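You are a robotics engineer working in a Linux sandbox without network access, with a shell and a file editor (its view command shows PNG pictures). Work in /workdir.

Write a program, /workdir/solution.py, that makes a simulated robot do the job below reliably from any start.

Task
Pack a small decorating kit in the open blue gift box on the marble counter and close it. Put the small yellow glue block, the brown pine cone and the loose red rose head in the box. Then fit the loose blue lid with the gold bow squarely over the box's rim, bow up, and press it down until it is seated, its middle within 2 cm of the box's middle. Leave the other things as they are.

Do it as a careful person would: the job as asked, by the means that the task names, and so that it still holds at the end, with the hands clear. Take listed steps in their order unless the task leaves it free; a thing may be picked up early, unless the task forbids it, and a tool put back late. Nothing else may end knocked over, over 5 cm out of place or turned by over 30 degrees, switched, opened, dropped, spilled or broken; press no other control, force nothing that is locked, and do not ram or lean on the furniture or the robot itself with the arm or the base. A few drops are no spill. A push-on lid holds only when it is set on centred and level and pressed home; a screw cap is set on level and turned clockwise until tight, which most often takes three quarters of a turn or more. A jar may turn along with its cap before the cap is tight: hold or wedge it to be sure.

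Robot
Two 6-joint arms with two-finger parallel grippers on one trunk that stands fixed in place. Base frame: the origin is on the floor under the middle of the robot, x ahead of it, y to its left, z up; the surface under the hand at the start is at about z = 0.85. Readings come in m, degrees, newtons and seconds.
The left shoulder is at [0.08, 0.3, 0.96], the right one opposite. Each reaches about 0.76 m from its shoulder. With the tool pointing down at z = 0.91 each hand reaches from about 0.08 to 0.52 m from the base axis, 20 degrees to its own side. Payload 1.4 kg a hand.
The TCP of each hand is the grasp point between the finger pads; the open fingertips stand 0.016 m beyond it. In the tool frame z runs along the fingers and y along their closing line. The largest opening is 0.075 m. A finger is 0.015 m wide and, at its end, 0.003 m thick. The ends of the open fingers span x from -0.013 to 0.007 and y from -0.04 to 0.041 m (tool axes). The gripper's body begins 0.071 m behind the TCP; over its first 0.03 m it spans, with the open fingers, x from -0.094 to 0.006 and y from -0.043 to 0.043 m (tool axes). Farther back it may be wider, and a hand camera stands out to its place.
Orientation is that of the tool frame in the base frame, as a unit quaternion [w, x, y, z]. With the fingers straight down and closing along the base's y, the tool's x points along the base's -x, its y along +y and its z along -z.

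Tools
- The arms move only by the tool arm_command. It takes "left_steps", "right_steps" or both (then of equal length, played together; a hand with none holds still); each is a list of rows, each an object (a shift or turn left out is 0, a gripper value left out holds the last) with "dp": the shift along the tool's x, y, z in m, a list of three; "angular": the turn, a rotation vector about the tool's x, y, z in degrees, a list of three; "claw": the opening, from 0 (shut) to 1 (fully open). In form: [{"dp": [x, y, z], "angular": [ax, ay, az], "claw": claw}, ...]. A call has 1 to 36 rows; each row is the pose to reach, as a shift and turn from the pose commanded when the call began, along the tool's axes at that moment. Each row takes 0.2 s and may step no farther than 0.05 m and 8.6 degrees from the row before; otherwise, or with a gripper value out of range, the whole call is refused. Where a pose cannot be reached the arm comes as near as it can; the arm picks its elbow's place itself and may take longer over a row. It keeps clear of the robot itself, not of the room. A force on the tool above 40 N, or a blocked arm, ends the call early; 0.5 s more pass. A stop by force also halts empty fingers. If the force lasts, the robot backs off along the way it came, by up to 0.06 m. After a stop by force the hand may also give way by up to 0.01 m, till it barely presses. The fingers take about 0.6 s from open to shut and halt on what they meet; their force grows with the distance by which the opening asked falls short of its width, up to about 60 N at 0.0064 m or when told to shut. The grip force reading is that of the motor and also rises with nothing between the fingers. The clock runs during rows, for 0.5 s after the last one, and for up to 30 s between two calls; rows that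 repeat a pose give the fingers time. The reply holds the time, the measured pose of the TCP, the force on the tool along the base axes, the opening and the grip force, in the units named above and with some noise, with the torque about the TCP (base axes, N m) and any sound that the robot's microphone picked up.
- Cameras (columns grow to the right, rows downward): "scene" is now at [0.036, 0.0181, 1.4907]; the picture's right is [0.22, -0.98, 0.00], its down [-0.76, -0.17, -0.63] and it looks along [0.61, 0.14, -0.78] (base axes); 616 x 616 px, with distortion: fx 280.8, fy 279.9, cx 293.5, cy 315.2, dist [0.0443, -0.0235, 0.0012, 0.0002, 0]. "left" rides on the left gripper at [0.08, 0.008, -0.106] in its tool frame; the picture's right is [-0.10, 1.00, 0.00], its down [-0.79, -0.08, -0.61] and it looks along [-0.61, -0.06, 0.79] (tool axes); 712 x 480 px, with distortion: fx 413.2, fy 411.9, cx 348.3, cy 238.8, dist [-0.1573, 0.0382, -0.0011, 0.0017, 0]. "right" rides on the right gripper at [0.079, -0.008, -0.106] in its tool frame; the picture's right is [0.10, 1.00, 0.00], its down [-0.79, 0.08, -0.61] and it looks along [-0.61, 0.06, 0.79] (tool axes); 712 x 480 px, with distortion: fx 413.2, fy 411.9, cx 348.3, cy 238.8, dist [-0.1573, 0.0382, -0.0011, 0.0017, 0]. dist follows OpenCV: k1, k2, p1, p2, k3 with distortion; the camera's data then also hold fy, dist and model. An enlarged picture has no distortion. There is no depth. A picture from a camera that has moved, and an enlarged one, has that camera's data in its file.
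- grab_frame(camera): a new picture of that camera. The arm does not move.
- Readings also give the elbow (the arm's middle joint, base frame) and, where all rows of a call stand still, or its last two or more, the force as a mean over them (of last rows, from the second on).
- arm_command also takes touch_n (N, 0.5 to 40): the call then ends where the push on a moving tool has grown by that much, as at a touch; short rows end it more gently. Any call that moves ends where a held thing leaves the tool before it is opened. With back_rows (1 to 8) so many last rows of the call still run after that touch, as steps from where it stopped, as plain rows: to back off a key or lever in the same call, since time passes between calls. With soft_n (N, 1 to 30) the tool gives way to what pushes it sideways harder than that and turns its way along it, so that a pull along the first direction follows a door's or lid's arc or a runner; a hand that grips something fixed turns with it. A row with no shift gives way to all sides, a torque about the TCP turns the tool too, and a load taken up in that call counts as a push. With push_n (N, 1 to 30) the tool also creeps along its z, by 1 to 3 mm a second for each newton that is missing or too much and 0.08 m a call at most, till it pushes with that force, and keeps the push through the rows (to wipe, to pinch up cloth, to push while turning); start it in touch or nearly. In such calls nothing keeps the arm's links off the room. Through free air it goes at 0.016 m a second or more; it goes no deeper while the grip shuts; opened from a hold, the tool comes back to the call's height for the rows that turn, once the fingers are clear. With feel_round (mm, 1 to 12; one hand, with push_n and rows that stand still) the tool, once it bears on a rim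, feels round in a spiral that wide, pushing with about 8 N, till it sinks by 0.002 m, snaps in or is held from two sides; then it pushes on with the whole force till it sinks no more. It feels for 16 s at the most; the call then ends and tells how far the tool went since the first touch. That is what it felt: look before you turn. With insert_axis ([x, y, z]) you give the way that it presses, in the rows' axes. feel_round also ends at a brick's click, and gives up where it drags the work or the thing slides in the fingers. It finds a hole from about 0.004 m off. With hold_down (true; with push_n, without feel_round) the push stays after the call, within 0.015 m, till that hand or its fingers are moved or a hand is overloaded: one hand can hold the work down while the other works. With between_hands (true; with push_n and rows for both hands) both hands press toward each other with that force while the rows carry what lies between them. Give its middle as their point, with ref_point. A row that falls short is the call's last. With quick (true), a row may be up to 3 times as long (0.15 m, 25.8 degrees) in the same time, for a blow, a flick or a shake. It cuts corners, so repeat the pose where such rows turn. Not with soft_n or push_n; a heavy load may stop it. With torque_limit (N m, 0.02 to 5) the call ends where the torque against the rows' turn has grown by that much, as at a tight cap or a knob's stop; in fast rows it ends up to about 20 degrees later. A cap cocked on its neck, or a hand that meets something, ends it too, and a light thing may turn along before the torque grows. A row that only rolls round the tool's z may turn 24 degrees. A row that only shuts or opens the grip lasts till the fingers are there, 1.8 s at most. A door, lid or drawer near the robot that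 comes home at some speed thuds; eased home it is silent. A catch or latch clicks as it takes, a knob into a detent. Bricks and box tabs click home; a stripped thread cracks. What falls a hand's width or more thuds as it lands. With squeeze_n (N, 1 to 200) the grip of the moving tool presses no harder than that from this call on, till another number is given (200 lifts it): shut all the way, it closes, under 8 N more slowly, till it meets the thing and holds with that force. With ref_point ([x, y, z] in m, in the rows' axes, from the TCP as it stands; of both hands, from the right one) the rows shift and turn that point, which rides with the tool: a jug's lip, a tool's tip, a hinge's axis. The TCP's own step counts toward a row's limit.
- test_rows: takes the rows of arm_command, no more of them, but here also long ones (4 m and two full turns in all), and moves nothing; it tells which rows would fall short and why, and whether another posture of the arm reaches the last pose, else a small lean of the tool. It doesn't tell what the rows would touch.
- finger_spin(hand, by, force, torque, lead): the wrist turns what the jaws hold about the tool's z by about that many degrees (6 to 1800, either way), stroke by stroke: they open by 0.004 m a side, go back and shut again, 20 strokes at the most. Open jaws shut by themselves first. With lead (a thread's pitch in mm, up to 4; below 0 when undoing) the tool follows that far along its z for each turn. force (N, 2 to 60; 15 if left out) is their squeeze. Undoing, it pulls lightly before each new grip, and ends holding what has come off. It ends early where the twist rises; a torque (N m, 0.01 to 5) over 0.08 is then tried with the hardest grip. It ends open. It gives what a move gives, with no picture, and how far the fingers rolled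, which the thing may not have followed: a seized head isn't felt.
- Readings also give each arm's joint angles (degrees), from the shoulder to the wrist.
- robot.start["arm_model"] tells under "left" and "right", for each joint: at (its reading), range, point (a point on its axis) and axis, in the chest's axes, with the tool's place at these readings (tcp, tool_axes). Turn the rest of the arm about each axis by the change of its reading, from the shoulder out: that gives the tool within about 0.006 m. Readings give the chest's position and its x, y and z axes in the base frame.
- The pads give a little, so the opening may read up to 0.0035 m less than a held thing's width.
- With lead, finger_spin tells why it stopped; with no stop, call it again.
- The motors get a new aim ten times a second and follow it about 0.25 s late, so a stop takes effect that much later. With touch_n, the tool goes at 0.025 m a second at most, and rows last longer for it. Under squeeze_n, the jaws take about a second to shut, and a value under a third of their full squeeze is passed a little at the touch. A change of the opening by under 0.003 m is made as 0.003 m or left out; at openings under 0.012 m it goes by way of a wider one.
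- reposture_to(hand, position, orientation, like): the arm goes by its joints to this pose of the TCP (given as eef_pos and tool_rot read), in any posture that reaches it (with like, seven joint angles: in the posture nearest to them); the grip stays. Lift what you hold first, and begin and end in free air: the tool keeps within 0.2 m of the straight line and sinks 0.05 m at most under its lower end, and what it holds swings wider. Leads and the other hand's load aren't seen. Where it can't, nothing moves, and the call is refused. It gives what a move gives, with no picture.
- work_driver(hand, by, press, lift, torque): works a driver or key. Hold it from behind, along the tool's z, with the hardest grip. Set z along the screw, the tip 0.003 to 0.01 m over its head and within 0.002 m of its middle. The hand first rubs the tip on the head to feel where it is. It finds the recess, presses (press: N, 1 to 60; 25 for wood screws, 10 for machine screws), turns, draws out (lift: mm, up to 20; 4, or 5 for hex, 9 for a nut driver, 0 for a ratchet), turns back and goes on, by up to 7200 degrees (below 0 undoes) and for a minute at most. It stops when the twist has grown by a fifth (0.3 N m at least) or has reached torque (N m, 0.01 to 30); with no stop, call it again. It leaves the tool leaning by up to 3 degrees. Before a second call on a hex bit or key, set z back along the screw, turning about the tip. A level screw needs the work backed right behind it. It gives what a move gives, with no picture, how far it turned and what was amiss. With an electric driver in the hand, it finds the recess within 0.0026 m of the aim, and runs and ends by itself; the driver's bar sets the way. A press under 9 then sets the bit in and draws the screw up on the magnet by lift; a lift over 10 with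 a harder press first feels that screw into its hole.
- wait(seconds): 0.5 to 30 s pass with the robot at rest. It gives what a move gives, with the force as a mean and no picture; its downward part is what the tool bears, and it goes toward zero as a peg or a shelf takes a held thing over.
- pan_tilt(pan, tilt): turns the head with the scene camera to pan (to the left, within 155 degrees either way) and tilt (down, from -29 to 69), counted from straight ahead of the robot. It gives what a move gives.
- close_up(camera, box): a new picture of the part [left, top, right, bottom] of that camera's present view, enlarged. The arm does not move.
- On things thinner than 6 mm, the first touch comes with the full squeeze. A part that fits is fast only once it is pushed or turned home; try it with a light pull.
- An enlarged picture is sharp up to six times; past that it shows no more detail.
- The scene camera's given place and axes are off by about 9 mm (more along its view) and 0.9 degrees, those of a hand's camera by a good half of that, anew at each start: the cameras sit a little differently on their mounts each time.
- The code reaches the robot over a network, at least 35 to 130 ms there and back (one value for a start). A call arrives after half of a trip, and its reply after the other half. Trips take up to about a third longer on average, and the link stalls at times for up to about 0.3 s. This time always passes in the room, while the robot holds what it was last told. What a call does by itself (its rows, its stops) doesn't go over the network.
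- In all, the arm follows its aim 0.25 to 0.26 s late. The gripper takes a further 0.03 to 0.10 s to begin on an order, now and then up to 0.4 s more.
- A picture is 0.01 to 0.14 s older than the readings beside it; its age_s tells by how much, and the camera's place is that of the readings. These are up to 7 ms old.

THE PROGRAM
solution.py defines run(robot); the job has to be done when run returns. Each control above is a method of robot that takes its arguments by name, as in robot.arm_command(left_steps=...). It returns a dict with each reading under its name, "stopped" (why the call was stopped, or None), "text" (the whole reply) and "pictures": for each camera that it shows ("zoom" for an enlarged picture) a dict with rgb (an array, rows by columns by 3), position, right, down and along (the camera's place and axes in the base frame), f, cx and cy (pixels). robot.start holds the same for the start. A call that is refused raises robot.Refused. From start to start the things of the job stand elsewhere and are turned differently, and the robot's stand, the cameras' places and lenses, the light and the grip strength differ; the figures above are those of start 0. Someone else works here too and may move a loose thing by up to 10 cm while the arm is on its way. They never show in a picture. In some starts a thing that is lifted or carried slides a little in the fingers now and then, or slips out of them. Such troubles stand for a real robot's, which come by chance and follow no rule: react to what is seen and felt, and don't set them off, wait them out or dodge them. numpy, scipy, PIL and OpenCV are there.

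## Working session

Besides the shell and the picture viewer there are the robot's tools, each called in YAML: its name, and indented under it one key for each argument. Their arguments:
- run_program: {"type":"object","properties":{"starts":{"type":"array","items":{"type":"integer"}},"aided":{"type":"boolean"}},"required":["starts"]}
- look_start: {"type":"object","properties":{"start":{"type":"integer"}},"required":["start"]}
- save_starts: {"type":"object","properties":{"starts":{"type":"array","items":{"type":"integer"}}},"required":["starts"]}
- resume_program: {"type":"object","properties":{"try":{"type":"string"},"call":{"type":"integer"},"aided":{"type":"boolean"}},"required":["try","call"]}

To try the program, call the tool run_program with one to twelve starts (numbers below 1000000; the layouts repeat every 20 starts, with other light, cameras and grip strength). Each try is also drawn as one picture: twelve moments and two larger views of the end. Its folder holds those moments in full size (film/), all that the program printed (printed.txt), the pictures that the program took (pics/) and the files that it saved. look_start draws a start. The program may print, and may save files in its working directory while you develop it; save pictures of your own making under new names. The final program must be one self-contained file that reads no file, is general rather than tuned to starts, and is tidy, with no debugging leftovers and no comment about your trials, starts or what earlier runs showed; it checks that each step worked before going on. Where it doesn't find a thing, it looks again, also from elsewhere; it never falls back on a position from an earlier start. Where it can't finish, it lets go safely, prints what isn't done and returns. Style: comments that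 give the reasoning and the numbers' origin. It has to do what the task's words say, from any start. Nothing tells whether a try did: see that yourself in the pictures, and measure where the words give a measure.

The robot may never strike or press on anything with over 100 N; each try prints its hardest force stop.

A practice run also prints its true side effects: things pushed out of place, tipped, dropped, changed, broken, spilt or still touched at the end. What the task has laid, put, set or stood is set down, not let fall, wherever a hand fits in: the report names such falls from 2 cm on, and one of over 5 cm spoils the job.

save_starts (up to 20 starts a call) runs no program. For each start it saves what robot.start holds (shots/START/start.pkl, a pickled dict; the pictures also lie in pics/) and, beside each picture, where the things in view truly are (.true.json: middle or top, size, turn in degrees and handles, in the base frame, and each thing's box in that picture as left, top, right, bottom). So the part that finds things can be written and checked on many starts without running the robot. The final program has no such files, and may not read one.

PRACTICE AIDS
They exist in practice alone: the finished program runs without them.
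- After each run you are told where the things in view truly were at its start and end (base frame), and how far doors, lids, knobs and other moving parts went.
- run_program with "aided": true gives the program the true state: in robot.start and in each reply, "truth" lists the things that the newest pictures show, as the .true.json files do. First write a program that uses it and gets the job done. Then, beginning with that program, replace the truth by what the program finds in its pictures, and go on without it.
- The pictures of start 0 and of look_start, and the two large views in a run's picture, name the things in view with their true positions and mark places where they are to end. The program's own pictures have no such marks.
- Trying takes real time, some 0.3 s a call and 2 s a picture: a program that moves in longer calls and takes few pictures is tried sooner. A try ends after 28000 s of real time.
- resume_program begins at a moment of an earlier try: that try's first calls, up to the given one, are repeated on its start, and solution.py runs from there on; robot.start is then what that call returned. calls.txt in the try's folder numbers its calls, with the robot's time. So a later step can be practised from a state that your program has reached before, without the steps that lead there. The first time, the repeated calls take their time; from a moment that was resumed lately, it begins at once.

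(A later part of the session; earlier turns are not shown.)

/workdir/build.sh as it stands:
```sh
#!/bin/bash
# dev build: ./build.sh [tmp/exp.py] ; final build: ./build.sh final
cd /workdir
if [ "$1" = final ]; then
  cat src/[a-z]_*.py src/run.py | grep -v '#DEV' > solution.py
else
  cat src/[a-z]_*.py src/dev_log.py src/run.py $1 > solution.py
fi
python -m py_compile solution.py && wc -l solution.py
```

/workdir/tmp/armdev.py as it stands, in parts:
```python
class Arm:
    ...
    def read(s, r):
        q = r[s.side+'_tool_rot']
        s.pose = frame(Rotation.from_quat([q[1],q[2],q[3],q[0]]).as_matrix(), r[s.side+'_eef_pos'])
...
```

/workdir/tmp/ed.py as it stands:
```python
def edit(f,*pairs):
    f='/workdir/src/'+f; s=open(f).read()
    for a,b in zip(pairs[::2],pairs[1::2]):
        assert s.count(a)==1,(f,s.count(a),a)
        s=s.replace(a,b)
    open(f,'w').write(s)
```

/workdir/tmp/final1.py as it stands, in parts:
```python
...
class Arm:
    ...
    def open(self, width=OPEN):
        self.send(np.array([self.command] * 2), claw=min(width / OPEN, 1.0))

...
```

View /workdir/tmp/m65.png

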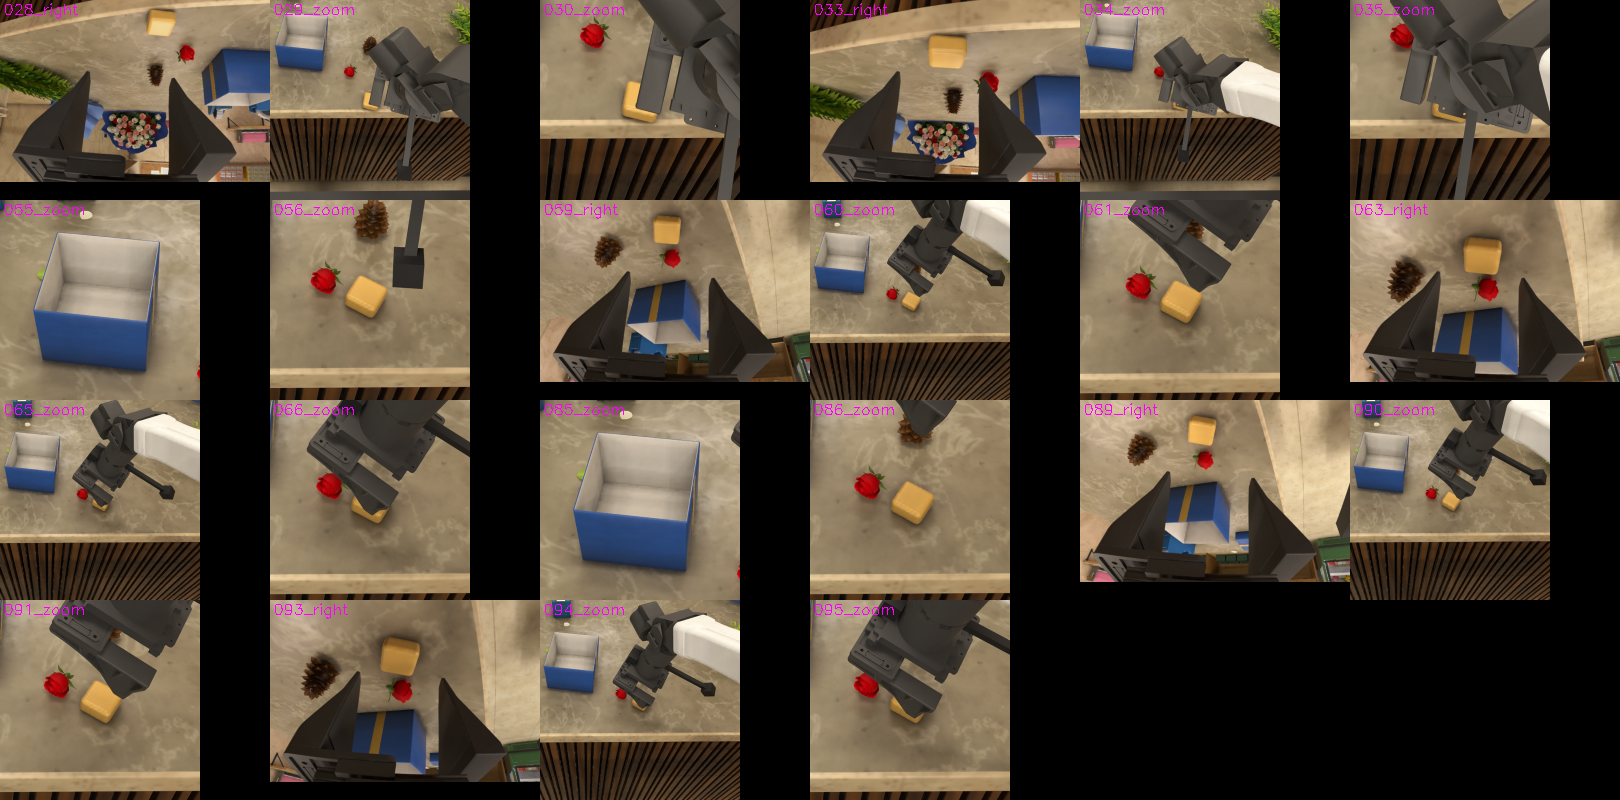

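View /workdir/tmp/m68.png

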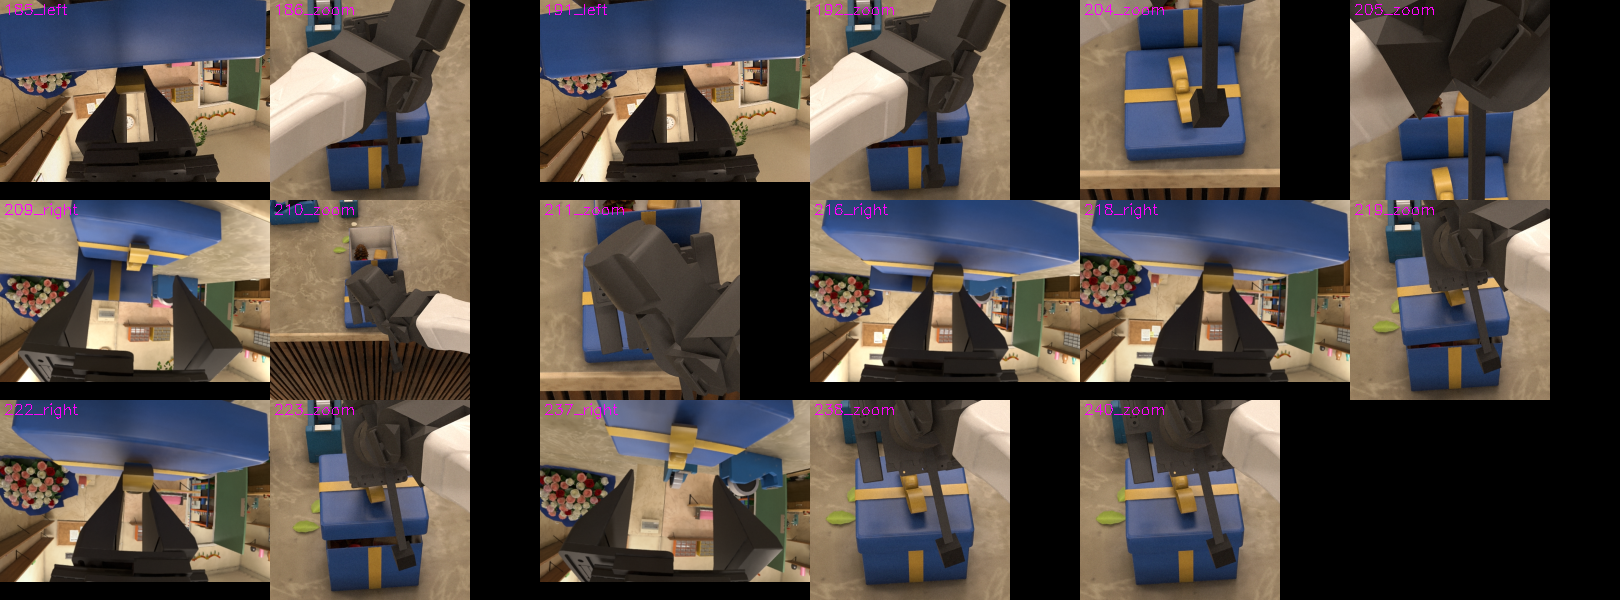

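```bash
cd /workdir && cat src/h_job.py
```

```text
# ---------------------------------------------------------------- the job

class Job:
    """The steps of the job. Each checks its outcome and raises Trouble if it did not work."""

    def __init__(self, robot):
        self.robot, belief = robot, Belief()
        self.left, self.right = self.arms = [Arm(robot, side, belief) for side in ("left", "right")]
        self.things = [Thing(belief, Box()), Thing(belief, Lid()), Thing(belief, Glue(), GlueOnEdge()),
                       Thing(belief, Cone(), LyingCone()), Thing(belief, Rose())]
        self.box, self.lid, *self.items = self.things
        self.eyes = Eyes(robot, belief, self.arms, self.things)
        self.places, self.measured, self.missed, self.blocked, self.pressed = [], [], [], [], False
        DEV["job"] = self  #DEV

    # ---- getting about

    def planner(self, arm):
        self.places += [thing.middle[:2] for thing in self.things
                        if thing.anchor is not None and not thing.holder]
        area = np.min(self.places, 0), np.max(self.places, 0)
        return Planner(arm, self.things, area, self.eyes.edge)

    def travel(self, arm, goal):
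        arm.go(self.planner(arm).route(goal))

    @staticmethod
    def berth(arm):
        """Where a hand waits: high and to its own side, out of the scene camera's way."""
        side = np.sign(arm.link.base[1])
        return frame(pointing(side * 0.6, 0.6), [0.29, side * 0.46, TABLE + 0.21])

    def park(self, *arms):
        for arm in arms:
            if norm(arm.tool[:3, 3] - self.berth(arm)[:3, 3]) > 0.03:
                self.travel(arm, self.berth(arm))

    def other(self, arm):
        return self.left if arm is self.right else self.right

    def begin(self):
        """Clears the view and looks for all things. Nothing near the hands is higher than the box."""
        for arm in self.arms:
            arm.view(self.robot.start["pictures"][arm.side])
            arm.go(between(arm.tool, away(arm.link, arm.tool, 1, 0.13, 0.02, 0, 0.2)))
            arm.view()
            arm.go(between(arm.tool, self.berth(arm)))
        self.robot.pan_tilt(pan=0, tilt=50)
        view = self.eyes.wide()
        say("EDGE", round(self.eyes.edge, 3))  #DEV
        self.places.append([self.eyes.edge + 0.1, 0])
        for thing in self.things:
            self.eyes.search(view, thing, at_box=False)

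    def ready(self, arm):
        """Gives an arm the counter to itself; two looks at the box then tell its offsets."""
        self.park(self.other(arm))
        if arm not in self.measured:
            for slant in (0.4, -0.5):
                self.travel(arm, self.planner(arm).lookout(self.box.middle, slant))
                self.check(arm, self.box)
            self.measured.append(arm)

    # ---- looking

    def check(self, arm, thing, others=()):
        """Looks for a thing with the scene camera and a hand's; True if either saw it."""
        view = arm.view()
        if others:
            for picture, other in product((self.eyes.close(thing.middle, 0.28), view), others):
                self.eyes.sight(picture, other)
        seen = self.eyes.sight(self.eyes.close(thing.middle), thing) | self.eyes.sight(view, thing)
        truth_of(thing, arm)  #DEV
        return seen

    def confirm(self, arm, thing, planned):
        """Makes sure that a thing and its neighbours are still where the hand's way was planned."""
        others = {other: other.middle for other in self.things
                  if other is not thing and other.anchor is not None and not other.packed
                  and not arm.load and norm(other.middle - thing.middle) < 0.25}
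        # The hand itself hides it, if it was missed at this place before and then found there again.
        if not self.check(arm, thing, others) and not (
                thing.sure and any(norm(thing.middle - place) < 0.006 for place in self.missed)):
            self.missed.append(thing.middle)
            thing.sure = False
            raise Trouble(f"the {thing.name} is not seen where it was")
        step = difference(thing.pose, planned)
        if norm(step[:3]) > 0.015 or thing.period and norm(step[3:]) > 15 * DEGREE:
            raise Trouble(f"the {thing.name} has moved")
        for other, place in others.items():
            if norm((other.middle - place)[:2]) > 0.015:
                raise Trouble(f"the {other.name} has moved")

    def find(self, thing):
        """Makes sure of a thing's place, looking from elsewhere if need be; False if it is unseen."""
        eyes = self.eyes
        for arms in ([], self.arms):
            self.park(*arms)
            if thing.anchor is not None and eyes.sight(eyes.close(thing.middle), thing):
                return True
        if eyes.search(eyes.wide(), thing):
            return True
        return any(eyes.search(view, thing) for view in self.other_views(thing))

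    def other_views(self, thing):
        """More pictures to search for a thing: enlarged ones, then those of the hands' cameras."""
        spots = vectors(self.eyes.edge + 0.15, [0.2, 0, -0.2], TABLE)
        for spot in spots:
            yield self.eyes.close(spot, 0.2)
        if not thing.edges:
            yield from self.peeks()
        if thing.edges or not self.eyes.at_box(thing):
            for arm, spot in zip(self.arms, spots[::2]):
                self.park(self.other(arm))
                self.travel(arm, self.planner(arm).lookout(spot * [1, 0.6, 1], 0))
                yield arm.view()

    def peeks(self):
        """Pictures of what the box's walls hide from the scene camera."""
        box = self.box
        # Places for an item in the box, and more thinly round it, that no picture has shown yet.
        inner, outer = np.linspace(-0.045, 0.045, 7), np.linspace(-0.15, 0.15, 7)
        points = carry(box.pose, [(x, y, 0.02) for x, y in product(inner, inner)] + [
            (x, y, 0.02) for x, y in product(outer, outer) if max(abs(x), abs(y)) > 0.09])
        points = points[~past_walls(self.eyes.whole.pose[:3, 3], box, points)]
        for arm in (self.right, self.left, self.right):
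            if len(points):
                self.ready(arm)
                self.travel(arm, self.planner(arm).peek(box, points))
                view = arm.view()
                self.eyes.sight(view, box)
                say("PEEK", arm.side, len(points), in_sight(view.camera(), box, points).sum())  #DEV
                points = points[~in_sight(view.camera(), box, points)]
                yield view

    def require(self, thing):
        """Finds a thing. At the box it may be hidden from all sides; it then counts as being there."""
        if thing is self.box and self.eyes.at_box(self.lid) or self.find(thing):
            return
        if thing.edges or not self.eyes.at_box(thing):
            thing.anchor = None
            raise Trouble(f"the {thing.name} is nowhere to be seen")
        print(f"The {thing.name} went into the box, but is not to be seen there.")

    # ---- packing

    def pack(self, item):
        """Takes an item one step nearer to being packed."""
        if not item.holder:
            self.require(self.box)
            self.require(item)
            item.packed = self.eyes.at_box(item)
        if not item.holder and not item.packed:
            self.take(item)
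        if item.holder:
            self.put(item.holder, item)

    def take(self, item):
        plans = []
        for arm in sorted(self.arms, key=lambda arm: norm(item.middle - arm.link.base)):
            plans.append((*self.planner(arm).pick(item, self.box), arm))
            if plans[-1][0] < 2 * Planner.FAILS and plans[-1][1] < Planner.FAILS:
                break
        total, taking, way, width, arm = min(plans, key=lambda plan: plan[0] + 3 * plan[1])
        say("PICK", item.name, type(item.shape).__name__, arm.side, "cost", round(taking, 1), round(total, 1), "width", round(width * 1000), "tilt", round(180 - np.degrees(tilt_of(way[0]))))  #DEV
        if taking > 2 * Planner.FAILS:
            raise Trouble(f"no hand can get at the {item.name}")
        if arm not in self.measured:
            self.ready(arm)
            return self.take(item)
        planned = item.pose

        def follow():
            self.confirm(arm, item, planned)
            return shifted(way, (item.pose - planned)[:3, 3])

        self.ready(arm)
        self.travel(arm, way[-1])
        arm.go(follow()[:2:-1], 0.015, claw=width / OPEN)
        way = follow()
        arm.go(way[2::-1], 0.01)
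        say("  err", difference(way[0], arm.tool) * 1000)  #DEV
        arm.settle(way[0])
        say("  err", difference(way[0], arm.tool) * 1000)  #DEV
        arm.shut(item)
        say("  width", round(arm.width * 1000, 1), arm.grip, item.soft and arm.first)  #DEV
        if arm.width < 0.015 or not arm.feels():       # no item is thinner than 20 mm
            raise Trouble(f"the fingers missed the {item.name}")
        say("  felt", round(arm.felt, 1))  #DEV
        # The fingers have centred it between them.
        held = inverse(arm.tool) @ item.pose
        held[1, 3] -= carry(inverse(arm.tool), [item.middle])[0, 1]
        arm.hold(item, held)
        arm.go(self.planner(arm).way_out()[1:], 0.015)

    def put(self, arm, item):
        box = self.box
        self.check(arm, item)
        planner = self.planner(arm)
        way, cost = planner.drop(item, box, self.blocked)
        say("DROP", item.name, "cost", round(cost, 1), "uv", planner.last[:2] * 1000, "turn/tip/bank", np.degrees(planner.last[2:5]), "fall", round(planner.last[5] * 1000), "tilt", round(180 - np.degrees(tilt_of(way[0]))))  #DEV
        if cost > 4 * Planner.FAILS:
            raise Trouble(f"the {item.name} does not go into the box as it is held")
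        planned = box.pose
        self.travel(arm, way[-1])
        self.confirm(arm, box, planned)
        way = box.pose @ inverse(planned) @ way
        arm.go(way[:4:-1], 0.012)
        say("  err", difference(way[5], arm.tool) * 1000)  #DEV
        # The arm gives by about 1 mm a newton, so it goes on in short moves and stops when it lags.
        for first, last in ((4, 3), (2, 2), (1, 1), (0, 0)):
            arm.go(way[last:first + 1][::-1], 0.01, gain=0)
            say("  err", difference(way[last], arm.tool) * 1000, arm.reply[arm.side + "_force"], round(arm.width * 1000, 1))  #DEV
            if (arm.tool - way[last])[2, 3] > 0.01:
                break
        # After two places were blocked, the item may as well be laid on what is there.
        height = carry(item.pose, item.hull)[:, 2].min() - TABLE - BOX_FLOOR
        if (arm.tool - way[0])[2, 3] > 0.01 and height > (0.017 if len(self.blocked) < 2 else 0.04):
            self.blocked.append((inverse(box.pose) @ way[0] @ arm.held)[:2, 3])
            raise Trouble("the hand does not get down into the box")
        self.eyes.close(box.middle); truth_of(item, arm); truth_of(box, arm)  #DEV
        arm.release(arm.width + 0.01).stand(item.pose, 0.004, TABLE + BOX_FLOOR)
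        self.blocked = []
        arm.go(way[max(last, 1):], 0.012)
        arm.open()
        item.packed = self.check(arm, item) and self.eyes.at_box(item)

    # ---- closing

    def seated(self):
        """Whether the lid is believed to be seated. On the rim it would be 13 mm or 10 degrees off."""
        pose = self.lid.pose
        return (self.eyes.at_box(self.lid) and abs(pose[2, 3] - TABLE - LID_SEAT) < 0.006
                and tilt_of(pose) < 4 * DEGREE)

    def close(self, lid):
        """Takes the lid one step nearer to being seated."""
        if not lid.holder:
            self.require(lid)
            self.require(self.box)
            lid.packed = self.pressed and self.seated()
        if not lid.holder and not lid.packed:
            arm, grip, spot = self.lid_plan()
            self.take_lid(arm, *grip)
            if spot is not None:
                self.set_down(arm, shifted(spot, np.array([[0.0], [HOVER]]) * UP) @ inverse(arm.held))
        if lid.holder:
            self.fit(lid.holder)

    def lid_plan(self):
        """The arm that takes the lid, its grip, and the spot where it hands it over, if it has to."""
        lid, box = self.lid, self.box
        planners = [self.planner(arm) for arm in self.arms]
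        plans = []
        for planner in planners:
            best, cost = cheapest(partial(planner.closing, lid, box, lid.pose[None]),
                                  Planner.CLOSING_RANGES, 25)
            plans.append((cost, planner.arm, best[1:], None))
        for first, second in permutations(planners):
            def relay(x, y, yaw, *values):
                spot = standing(x, y, yaw)
                return (first.lid_move(lid, lid.pose[None], spot, *values[:3])
                        + second.closing(lid, box, spot, *values[3:]))

            if min(plan[0] for plan in plans) > 6:
                best, cost = cheapest(
                    relay, first.spots + Planner.GRIP_RANGES + Planner.CLOSING_RANGES, 50)
                plans.append((cost + 2, first.arm, best[3:6], standing(*best[:3])))
        say("LID plans", [(round(p[0], 1), p[1].side, p[2] * [57.3, 1, 57.3], p[3] is not None and p[3][:2, 3] * 1000) for p in plans])  #DEV
        cost, arm, grip, spot = min(plans, key=lambda plan: plan[0])
        if cost > 2 * Planner.FAILS:
            raise Trouble("no hand can take the lid to the box")
        if arm not in self.measured:
            self.ready(arm)
            return self.lid_plan()
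        return arm, grip, spot

    def take_lid(self, arm, pitch, end, twist):
        lid, planned, grip = self.lid, self.lid.pose, bow_grip(pitch, end)
        twisted = frame(turn(2, twist)) @ grip
        self.pressed = False
        self.ready(arm)
        self.travel(arm, planned @ twisted @ STAND_OFF)
        self.confirm(arm, lid, planned)
        goal = lid.pose @ twisted
        arm.go(between(arm.tool, goal), 0.012)
        arm.settle(goal)
        arm.shut(lid)
        if abs(twist) > 10 * DEGREE:       # as the lid turns to the fingers it may also tip
            arm.open(0.03)
            arm.shut(lid)
        say("  width", round(arm.width * 1000, 1), arm.reply[arm.side + "_gripper_force"])  #DEV
        if not arm.EMPTY < arm.width < 0.022:
            raise Trouble("the fingers did not get the bow's knot")
        arm.hold(lid, inverse(grip))
        arm.go(between(arm.tool, shifted(arm.tool, HOVER * UP)), 0.015)
        self.eyes.sight_held(arm.view(), lid)
        self.eyes.close(lid.middle); truth_of(lid, arm)  #DEV
        say("  held vs plan", difference(arm.held, inverse(grip)) * 1000)  #DEV

    def set_down(self, arm, way):
        """Sets the hand's load on the counter, by a way up from there."""
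        self.travel(arm, way[-1])
        arm.go(way[::-1], 0.01, gain=0)
        arm.press(way[0], 2)
        arm.press(arm.tool, 0)
        thing = arm.release(OPEN)
        thing.stand(thing.pose, 0.01)
        arm.go(way[1:], 0.015)

    def fit(self, arm):
        lid, box, eyes = self.lid, self.box, self.eyes
        seats = np.array([seat(box, quarter) for quarter in range(4)])
        costs = self.planner(arm).bow_ways(seats, inverse(arm.held), lid)
        quarter = costs.argmin()
        say("FIT costs", costs)  #DEV
        if costs.min() > 2 * Planner.FAILS:
            raise Trouble("the lid does not go onto the box as it is held")

        # Over the seat, one picture shows box and lid, so the camera's own error drops out. A
        # second round makes up for what the first one found.
        for _ in range(2):
            self.travel(arm, shifted(seat(box, quarter), HOVER * UP) @ inverse(arm.held))
            seen, planned = eyes.sight_held(arm.view(), lid), box.pose
            view = eyes.close(box.middle + 0.07 * UP, 0.14)
            if not eyes.sight(view, box) or norm((box.pose - planned)[:3, 3]) > 0.01:
                raise Trouble("the box is not seen where it was")
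            if not (eyes.sight(view, lid) or seen):
                raise Trouble("the lid is not seen in the hand")
            say("  rel", difference(lid.pose, seat(box, quarter)) * np.repeat([1000, 57.3], 3), *true_rel())  #DEV
        stages = hook(seat(box, quarter), arm.link.base) @ inverse(arm.held)
        arm.go(between(arm.tool, stages[0]), 0.015)
        arm.settle(stages[0])
        eyes.close(box.middle + 0.07 * UP, 0.14); say("  rel", difference(lid.pose, seat(box, quarter)) * np.repeat([1000, 57.3], 3), *true_rel())  #DEV
        arm.go(stages[1], 0.004, gain=0)
        say("  err", difference(stages[1], arm.tool) * 1000)  #DEV
        arm.settle(stages[1], 0.005)       # the corner has to be under the rim before it moves in
        for stage in stages[2:]:
            arm.go(stage, 0.004, gain=0)
            say("  err", difference(stage, arm.tool) * 1000)  #DEV
        arm.press(stages[-1], 8)
        say("  err", difference(stages[-1], arm.tool) * 1000)  #DEV
        # The rim would hold the lid 26 mm high; with no box under it, 8 N would sink it 20 mm.
        height = (arm.tool - stages[-1])[2, 3]
        if height > 0.007:
            raise Trouble("the lid has come down on the rim")
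        if height < -0.012:
            raise Trouble("the lid has not met the box")
        arm.press(stages[-1], 25)          # the most that a push fit is said to need
        arm.press(stages[-1], 0)
        self.pressed = True
        arm.release(OPEN)
        arm.go(between(arm.tool, shifted(arm.tool, HOVER * UP)), 0.015)
        self.check(arm, lid)
        self.park(arm)

    # ---- trouble

    def recover(self, unload):
        """Notes a lost load and backs the hands out into free air; to `unload`, sets a load down."""
        for arm in self.arms:
            thing = arm.load
            if thing and not arm.feels():
                arm.shut(thing)
            if thing and arm.width < arm.EMPTY:
                say("LOST", thing.name, thing.middle * 1000)  #DEV
                arm.release(arm.width)
                if not self.eyes.at_box(thing):
                    thing.stand(thing.pose)
                elif thing.edges:
                    level = standing(*thing.pose[:2, 3], yaw_of(thing.pose), TABLE + thing.on_box)
                    thing.free(level, 0.01)
                else:
                    thing.stand(thing.pose, height=TABLE + thing.on_box)
            elif not thing and arm.EMPTY < arm.width < 0.05:
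                arm.open(arm.width + 0.01)
            if arm.tool[2, 3] < TABLE + 0.15:
                arm.move(self.planner(arm).way_out()[1:], 0.012)
            if arm.load and unload:
                self.set_down(arm, self.planner(arm).set_down(arm.load.middle))
                arm.move(self.planner(arm).way_out()[1:], 0.012)
            if not arm.load and arm.width < OPEN - 0.001:
                arm.open()

    def attempt(self, step, *arguments):
        """Runs a step, and tells whether it went through."""
        try:
            step(*arguments)
        except (Trouble, self.robot.Refused, np.linalg.LinAlgError) as trouble:
            print(f"Mishap: {trouble}.")
            say("MISHAP", trouble)  #DEV
            return False
        return True

    def persist(self, step, thing):
        """Repeats a step till its thing is in place. A load is taken anew after three mishaps."""
        mishaps = 0
        for _ in range(12):
            if thing.packed:
                return
            if self.attempt(step, thing):
                continue
            mishaps = mishaps + 1 if thing.holder else 0
            self.attempt(self.recover, mishaps >= 3)
            if thing.anchor is None or self.box.anchor is None:
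                break
        self.attempt(self.recover, True)

    def work(self):
        self.begin()
        for item in self.items:
            self.persist(self.pack, item)
        # Before the lid goes on, none of the kit may be left lying on the counter.
        self.park(*self.arms)
        view = self.eyes.wide()
        for item in self.items:
            if item.packed and self.eyes.search(view, item, at_box=False):
                item.packed = False
        for item in self.items:
            self.persist(self.pack, item)
        if all(item.packed for item in self.items):
            self.persist(self.close, self.lid)
```

```bash
cd /workdir && cat src/e_arm.py
```

```text
# ---------------------------------------------------------------- moving an arm

class Trouble(Exception):
    """A step did not work; the message says what was seen or felt."""


class Arm:
    """One arm. Its methods take true poses; the joints' offsets and friction are hidden here."""

    # Friction lets each joint lag this far behind its command, either way.
    PLAY = np.array([0.18, 0.65, 0.48, 0.35, 0.27, 0.27]) * DEGREE

    # The joints' stiffness in N m a radian, from their lag under a known load.
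    STIFFNESS = np.array([80, 80, 80, 10, 10, 10])

    # Fingers that are shut this far hold nothing: the thinnest load, the bow's knot, reads 15 mm.
    EMPTY = 0.01

    def __init__(self, robot, side, belief):
        self.robot, self.side, self.belief = robot, side, belief
        self.link = Linkage(robot.start, side)
        self.take(robot.start)
        self.command, self.play, self.bias = self.read, np.zeros(6), np.zeros(6)
        self.eye = inverse(self.read) @ camera_pose(robot.start["pictures"][side])
        self.load, self.marble, self.tips = None, None, {-1: [], 1: []}
        # The spreads cover the errors that the robot's description gives.
        belief.reset(side, np.r_[np.array([1, 1.5, 1.5, 3, 2.5, 2.5]) * DEGREE, [0.004] * 3])
        belief.reset(side + " eye", np.repeat([0.004, 0.4 * DEGREE], 3))

    def take(self, reply):
        rot = Rotation.from_quat(np.roll(reply[self.side + "_tool_rot"], -1)).as_matrix()
        self.read = frame(rot, reply[self.side + "_eef_pos"])
        self.width = reply[self.side + "_width"]
        self.grip = reply[self.side + "_gripper_force"]

    def pose(self, posture):
        """The true tool pose at a posture as the motors read it."""
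        error = self.belief[self.side]
        return shifted(self.link.pose(posture + error[:6]), error[6:])

    def posture(self, pose):
        """The posture that the motors read at a true tool pose."""
        error = self.belief[self.side]
        return self.link.posture(shifted(pose, -error[6:])) - error[:6]

    @property
    def tool(self):
        return self.pose(self.link.posture(self.read))

    @property
    def mount(self):
        return nudged(self.eye, self.belief[self.side + " eye"])

    def pieces(self):
        """The hand and the arm as convex pieces in the base frame."""
        tool, joints = self.tool, self.link.joints(self.link.posture(self.read))
        ball = LINK_RADIUS * BALL
        return ([carry(tool, piece) for piece in finger_pieces(self.width) + [BODY]],
                [carry(tool, piece) for piece in (MOTOR, STALK, CAMERA)]
                + [np.r_[first + ball, last + ball] for first, last in zip(joints, joints[1:])])

    def view(self, picture=None):
        """A picture from the hand's camera. The first ones also show where that really sits."""
        picture = picture or self.robot.grab_frame(camera=self.side)["pictures"][self.side]
        posture = self.link.posture(camera_pose(picture) @ inverse(self.eye))
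        view = View(picture, lambda: self.pose(posture) @ self.mount, self.marble)
        self.marble = view.marble
        for sign, found in self.tips.items():
            if self.width > OPEN - 0.001 and len(found) < 2:
                pixel = find_tip(view, self.pose(posture), sign)
                found += [] if pixel is None else [pixel]
                if len(found) == 2 and norm(found[0] - found[1]) > 2:    # one of them is wrong
                    del found[0]
                elif len(found) == 2:
                    self.belief.learn(lambda: view.project(fingertip(sign), self.mount) - pixel, 5)
        return view

    def send(self, commands, claw=None, **options):
        """Plays commanded poses as rows. Gives the reason if the robot stopped early."""
        # A row may step 0.05 m and 8.6 degrees at most, so longer steps are split.
        marks = np.r_[[self.command], commands]
        steps = difference(marks[1:], marks[:-1])
        sizes = np.maximum(norm(steps[:, :3]) / 0.048, norm(steps[:, 3:]) / (8 * DEGREE))
        commands = np.concatenate([between(first, last, int(size) + 2)[1:]
                                   for first, last, size in zip(marks, marks[1:], sizes)])
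        for first in range(0, len(commands), 36):
            part = commands[first:first + 36]
            rows = [{"dp": step[:3].tolist(), "angular": np.degrees(step[3:]).tolist()}
                    for step in difference(inverse(self.command) @ part, np.eye(4))]
            if claw is not None:
                rows[0]["claw"] = claw
            reply = self.robot.arm_command(**{self.side + "_steps": rows}, **options)
            self.reply = reply  #DEV
            self.take(reply)
            self.command = part[-1]
            if reply["stopped"] or "out of reach" in reply["text"]:
                # The robot has then set the command to where the tool is.
                self.command, self.play = self.read, np.zeros(6)
                return reply["stopped"] or "a pose was out of reach"
        return None

    def move(self, poses, pace=0.03, gain=0.25, **options):
        """Goes through poses, about `pace` metres a row, easing in and out.

        A joint that reverses gets its play added to the command, so the tool stays on the way.
        Of the lag at the end, the share `gain` corrects later moves: it is partly sag and partly
        chance, and where the tool may touch something it tells nothing.
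        """
        marks = np.r_[[self.link.posture(self.read)], self.posture(np.reshape(poses, (-1, 4, 4)))]
        way = self.link.pose(marks)
        steps = difference(way[1:], way[:-1])
        at = np.r_[0, np.cumsum(np.maximum(norm(steps[:, :3]) / pace, norm(steps[:, 3:]) / 0.1))]
        eased = at[-1] * (1 - np.cos(np.linspace(0, np.pi, int(1.5 * at[-1]) + 3))) / 2
        postures = np.stack([np.interp(eased, at, joint) for joint in marks.T], 1)
        plays = [self.play]
        for step in np.diff(postures, axis=0):
            plays.append(np.clip(plays[-1] + 6 * step, -self.PLAY, self.PLAY))
        commands = self.link.pose((postures + plays + self.bias)[1:])
        self.play = plays[-1]
        stopped = self.send(np.r_[commands, commands[-1:]], **options)
        now = self.link.posture(self.read)
        if gain and not stopped:
            # A joint that hardly moved may be anywhere within its play.
            lag = self.link.posture(self.command) - now - self.bias
            self.play = np.where(abs(now - marks[0]) > DEGREE, self.play,
                                 np.clip(lag, -self.PLAY, self.PLAY))
            self.bias = np.clip(self.bias + gain * (lag - self.play), -2 * DEGREE, 2 * DEGREE)
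        # The joints' offsets drift a little with the posture.
        self.belief.loosen(self.side, np.sqrt(abs(now - marks[0]).max())
                           * np.r_[[0.25 * DEGREE] * 6, [0.0008] * 3])
        return stopped

    def go(self, poses, pace=0.03, **options):
        """A move that has to get through, and with the load if there is one."""
        stopped = self.move(poses, pace, **options)
        if stopped:
            raise Trouble(f"the {self.side} arm {stopped.split(';')[0]}")
        if self.load and self.width < self.EMPTY:
            raise Trouble(f"the {self.load.name} has left the fingers")

    def settle(self, goal, within=0.003):
        """Makes up for a miss. The lead that frees a sticking joint would spoil later moves."""
        if norm((goal - self.tool)[:3, 3]) > 0.012:       # twice the worst miss in free air
            raise Trouble(f"something is in the {self.side} hand's way")
        bias = self.bias
        for _ in range(4):
            error = difference(goal, self.tool)
            if norm(error[:3]) + 0.03 * norm(error[3:]) < within:
                break
            self.go(goal, gain=0.8)
        self.bias = bias

    def press(self, pose, force):
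        """Pushes straight down at a pose; a force of 0 ends the push.

        The wrist is eight times softer than the arm, so a command that merely lay deeper would
        push aslant. Each joint is instead commanded ahead by its own share of the load.
        """
        posture = self.posture(pose)
        torque = -force * jacobian(lambda step: self.pose(posture + step)[2, 3], 6)[1]
        self.play = np.sign(torque) * self.PLAY
        goal = posture + self.bias + self.play + torque / self.STIFFNESS
        now = self.link.posture(self.command)
        count = int(abs(goal - now).max() / (2 * DEGREE)) + 2
        self.send(self.link.pose(np.linspace(now, goal, count + 1)[np.r_[1:count + 1, count, count]]))

    def open(self, width=OPEN):
        self.send(np.array([self.command] * 2), claw=min(width / OPEN, 1.0))

    def shut(self, thing):
        """Closes the fingers on a thing until they have come to rest."""
        if thing.soft:
            # At a light squeeze they cover 35 mm in one call. The opening is then kept: fingers
            # that stay told to shut snap on by up to 7 mm when their load shifts, which crushes it.
            self.open(min(self.width, 0.056))
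            self.send(np.array([self.command]), claw=0.0, squeeze_n=thing.squeeze)
            self.first = (self.width, self.grip)  #DEV
            self.open(self.width)
            return
        self.send(np.array([self.command] * 3), claw=0.0, squeeze_n=thing.squeeze)
        for _ in range(4):
            before = self.width
            self.send(np.array([self.command] * 3))
            if abs(self.width - before) < 0.001:
                break

    def feels(self):
        """Whether something is between the fingers. A reading of the grip has 0.3 N of noise."""
        forces = []
        for _ in range(3):
            self.take(self.robot.wait(seconds=0.5))
            forces.append(self.grip)
        self.felt = np.mean(forces)  #DEV
        return self.width > self.EMPTY and np.mean(forces) > 0.3

    @property
    def held(self):
        """The load's pose in the tool's axes."""
        return inverse(self.tool) @ self.load.pose if self.load else None

    def hold(self, thing, held):
        self.load = thing
        thing.free(self.tool @ held, 0.003, self)

    def release(self, width):
        """Opens the fingers, and gives the thing that was their load."""
        thing, self.load = self.load, None
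        thing.free(thing.pose, 0.005)
        self.open(width)
        return thing
```

```bash
cd /workdir; grep -n "squeeze\|soft" src/c_things.py
```

```text
26:    soft = False
45:    # the tilt from which it rights itself when let go, and the squeeze.
46:    width, waist, bank, lean, squeeze = 0.04, 0.013, 5 * DEGREE, 12 * DEGREE, 10.0
59:    # It tapers upward, so a grip above its thickest part would squeeze it out.
60:    width, waist, bank, lean, squeeze = 0.042, 0.017, 10 * DEGREE, 6 * DEGREE, 8.0
77:    # Petals bruise, and the touch overruns the squeeze by some newtons; 1 N is ample for its weight.
78:    width, waist, bank, lean, squeeze = 0.034, 0.017, 15 * DEGREE, 20 * DEGREE, 1.0
79:    soft = True
121:    bulk, squeeze, on_box = wire([hull], 0.02), 50.0, (LID_SEAT + BOX_HIGH) / 2
```

```bash
cd /workdir && python3 - <<'E'
exec(open('/workdir/tmp/ed.py').read())
edit('e_arm.py', 'return reply["stopped"] or "a pose was out of reach"', 'return reply["stopped"] or "could not reach a pose"')
E
./build.sh final && diff solution.py tmp/final1.py; cp solution.py tmp/final2.py; grep -n "DEV\|say(\|truth" solution.py | head; python3 -c "import ast;ast.parse(open('solution.py').read())"
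```

```text
1899 solution.py
824c824
<                 return reply["stopped"] or "could not reach a pose"
---
>                 return reply["stopped"] or "a pose was out of reach"
```

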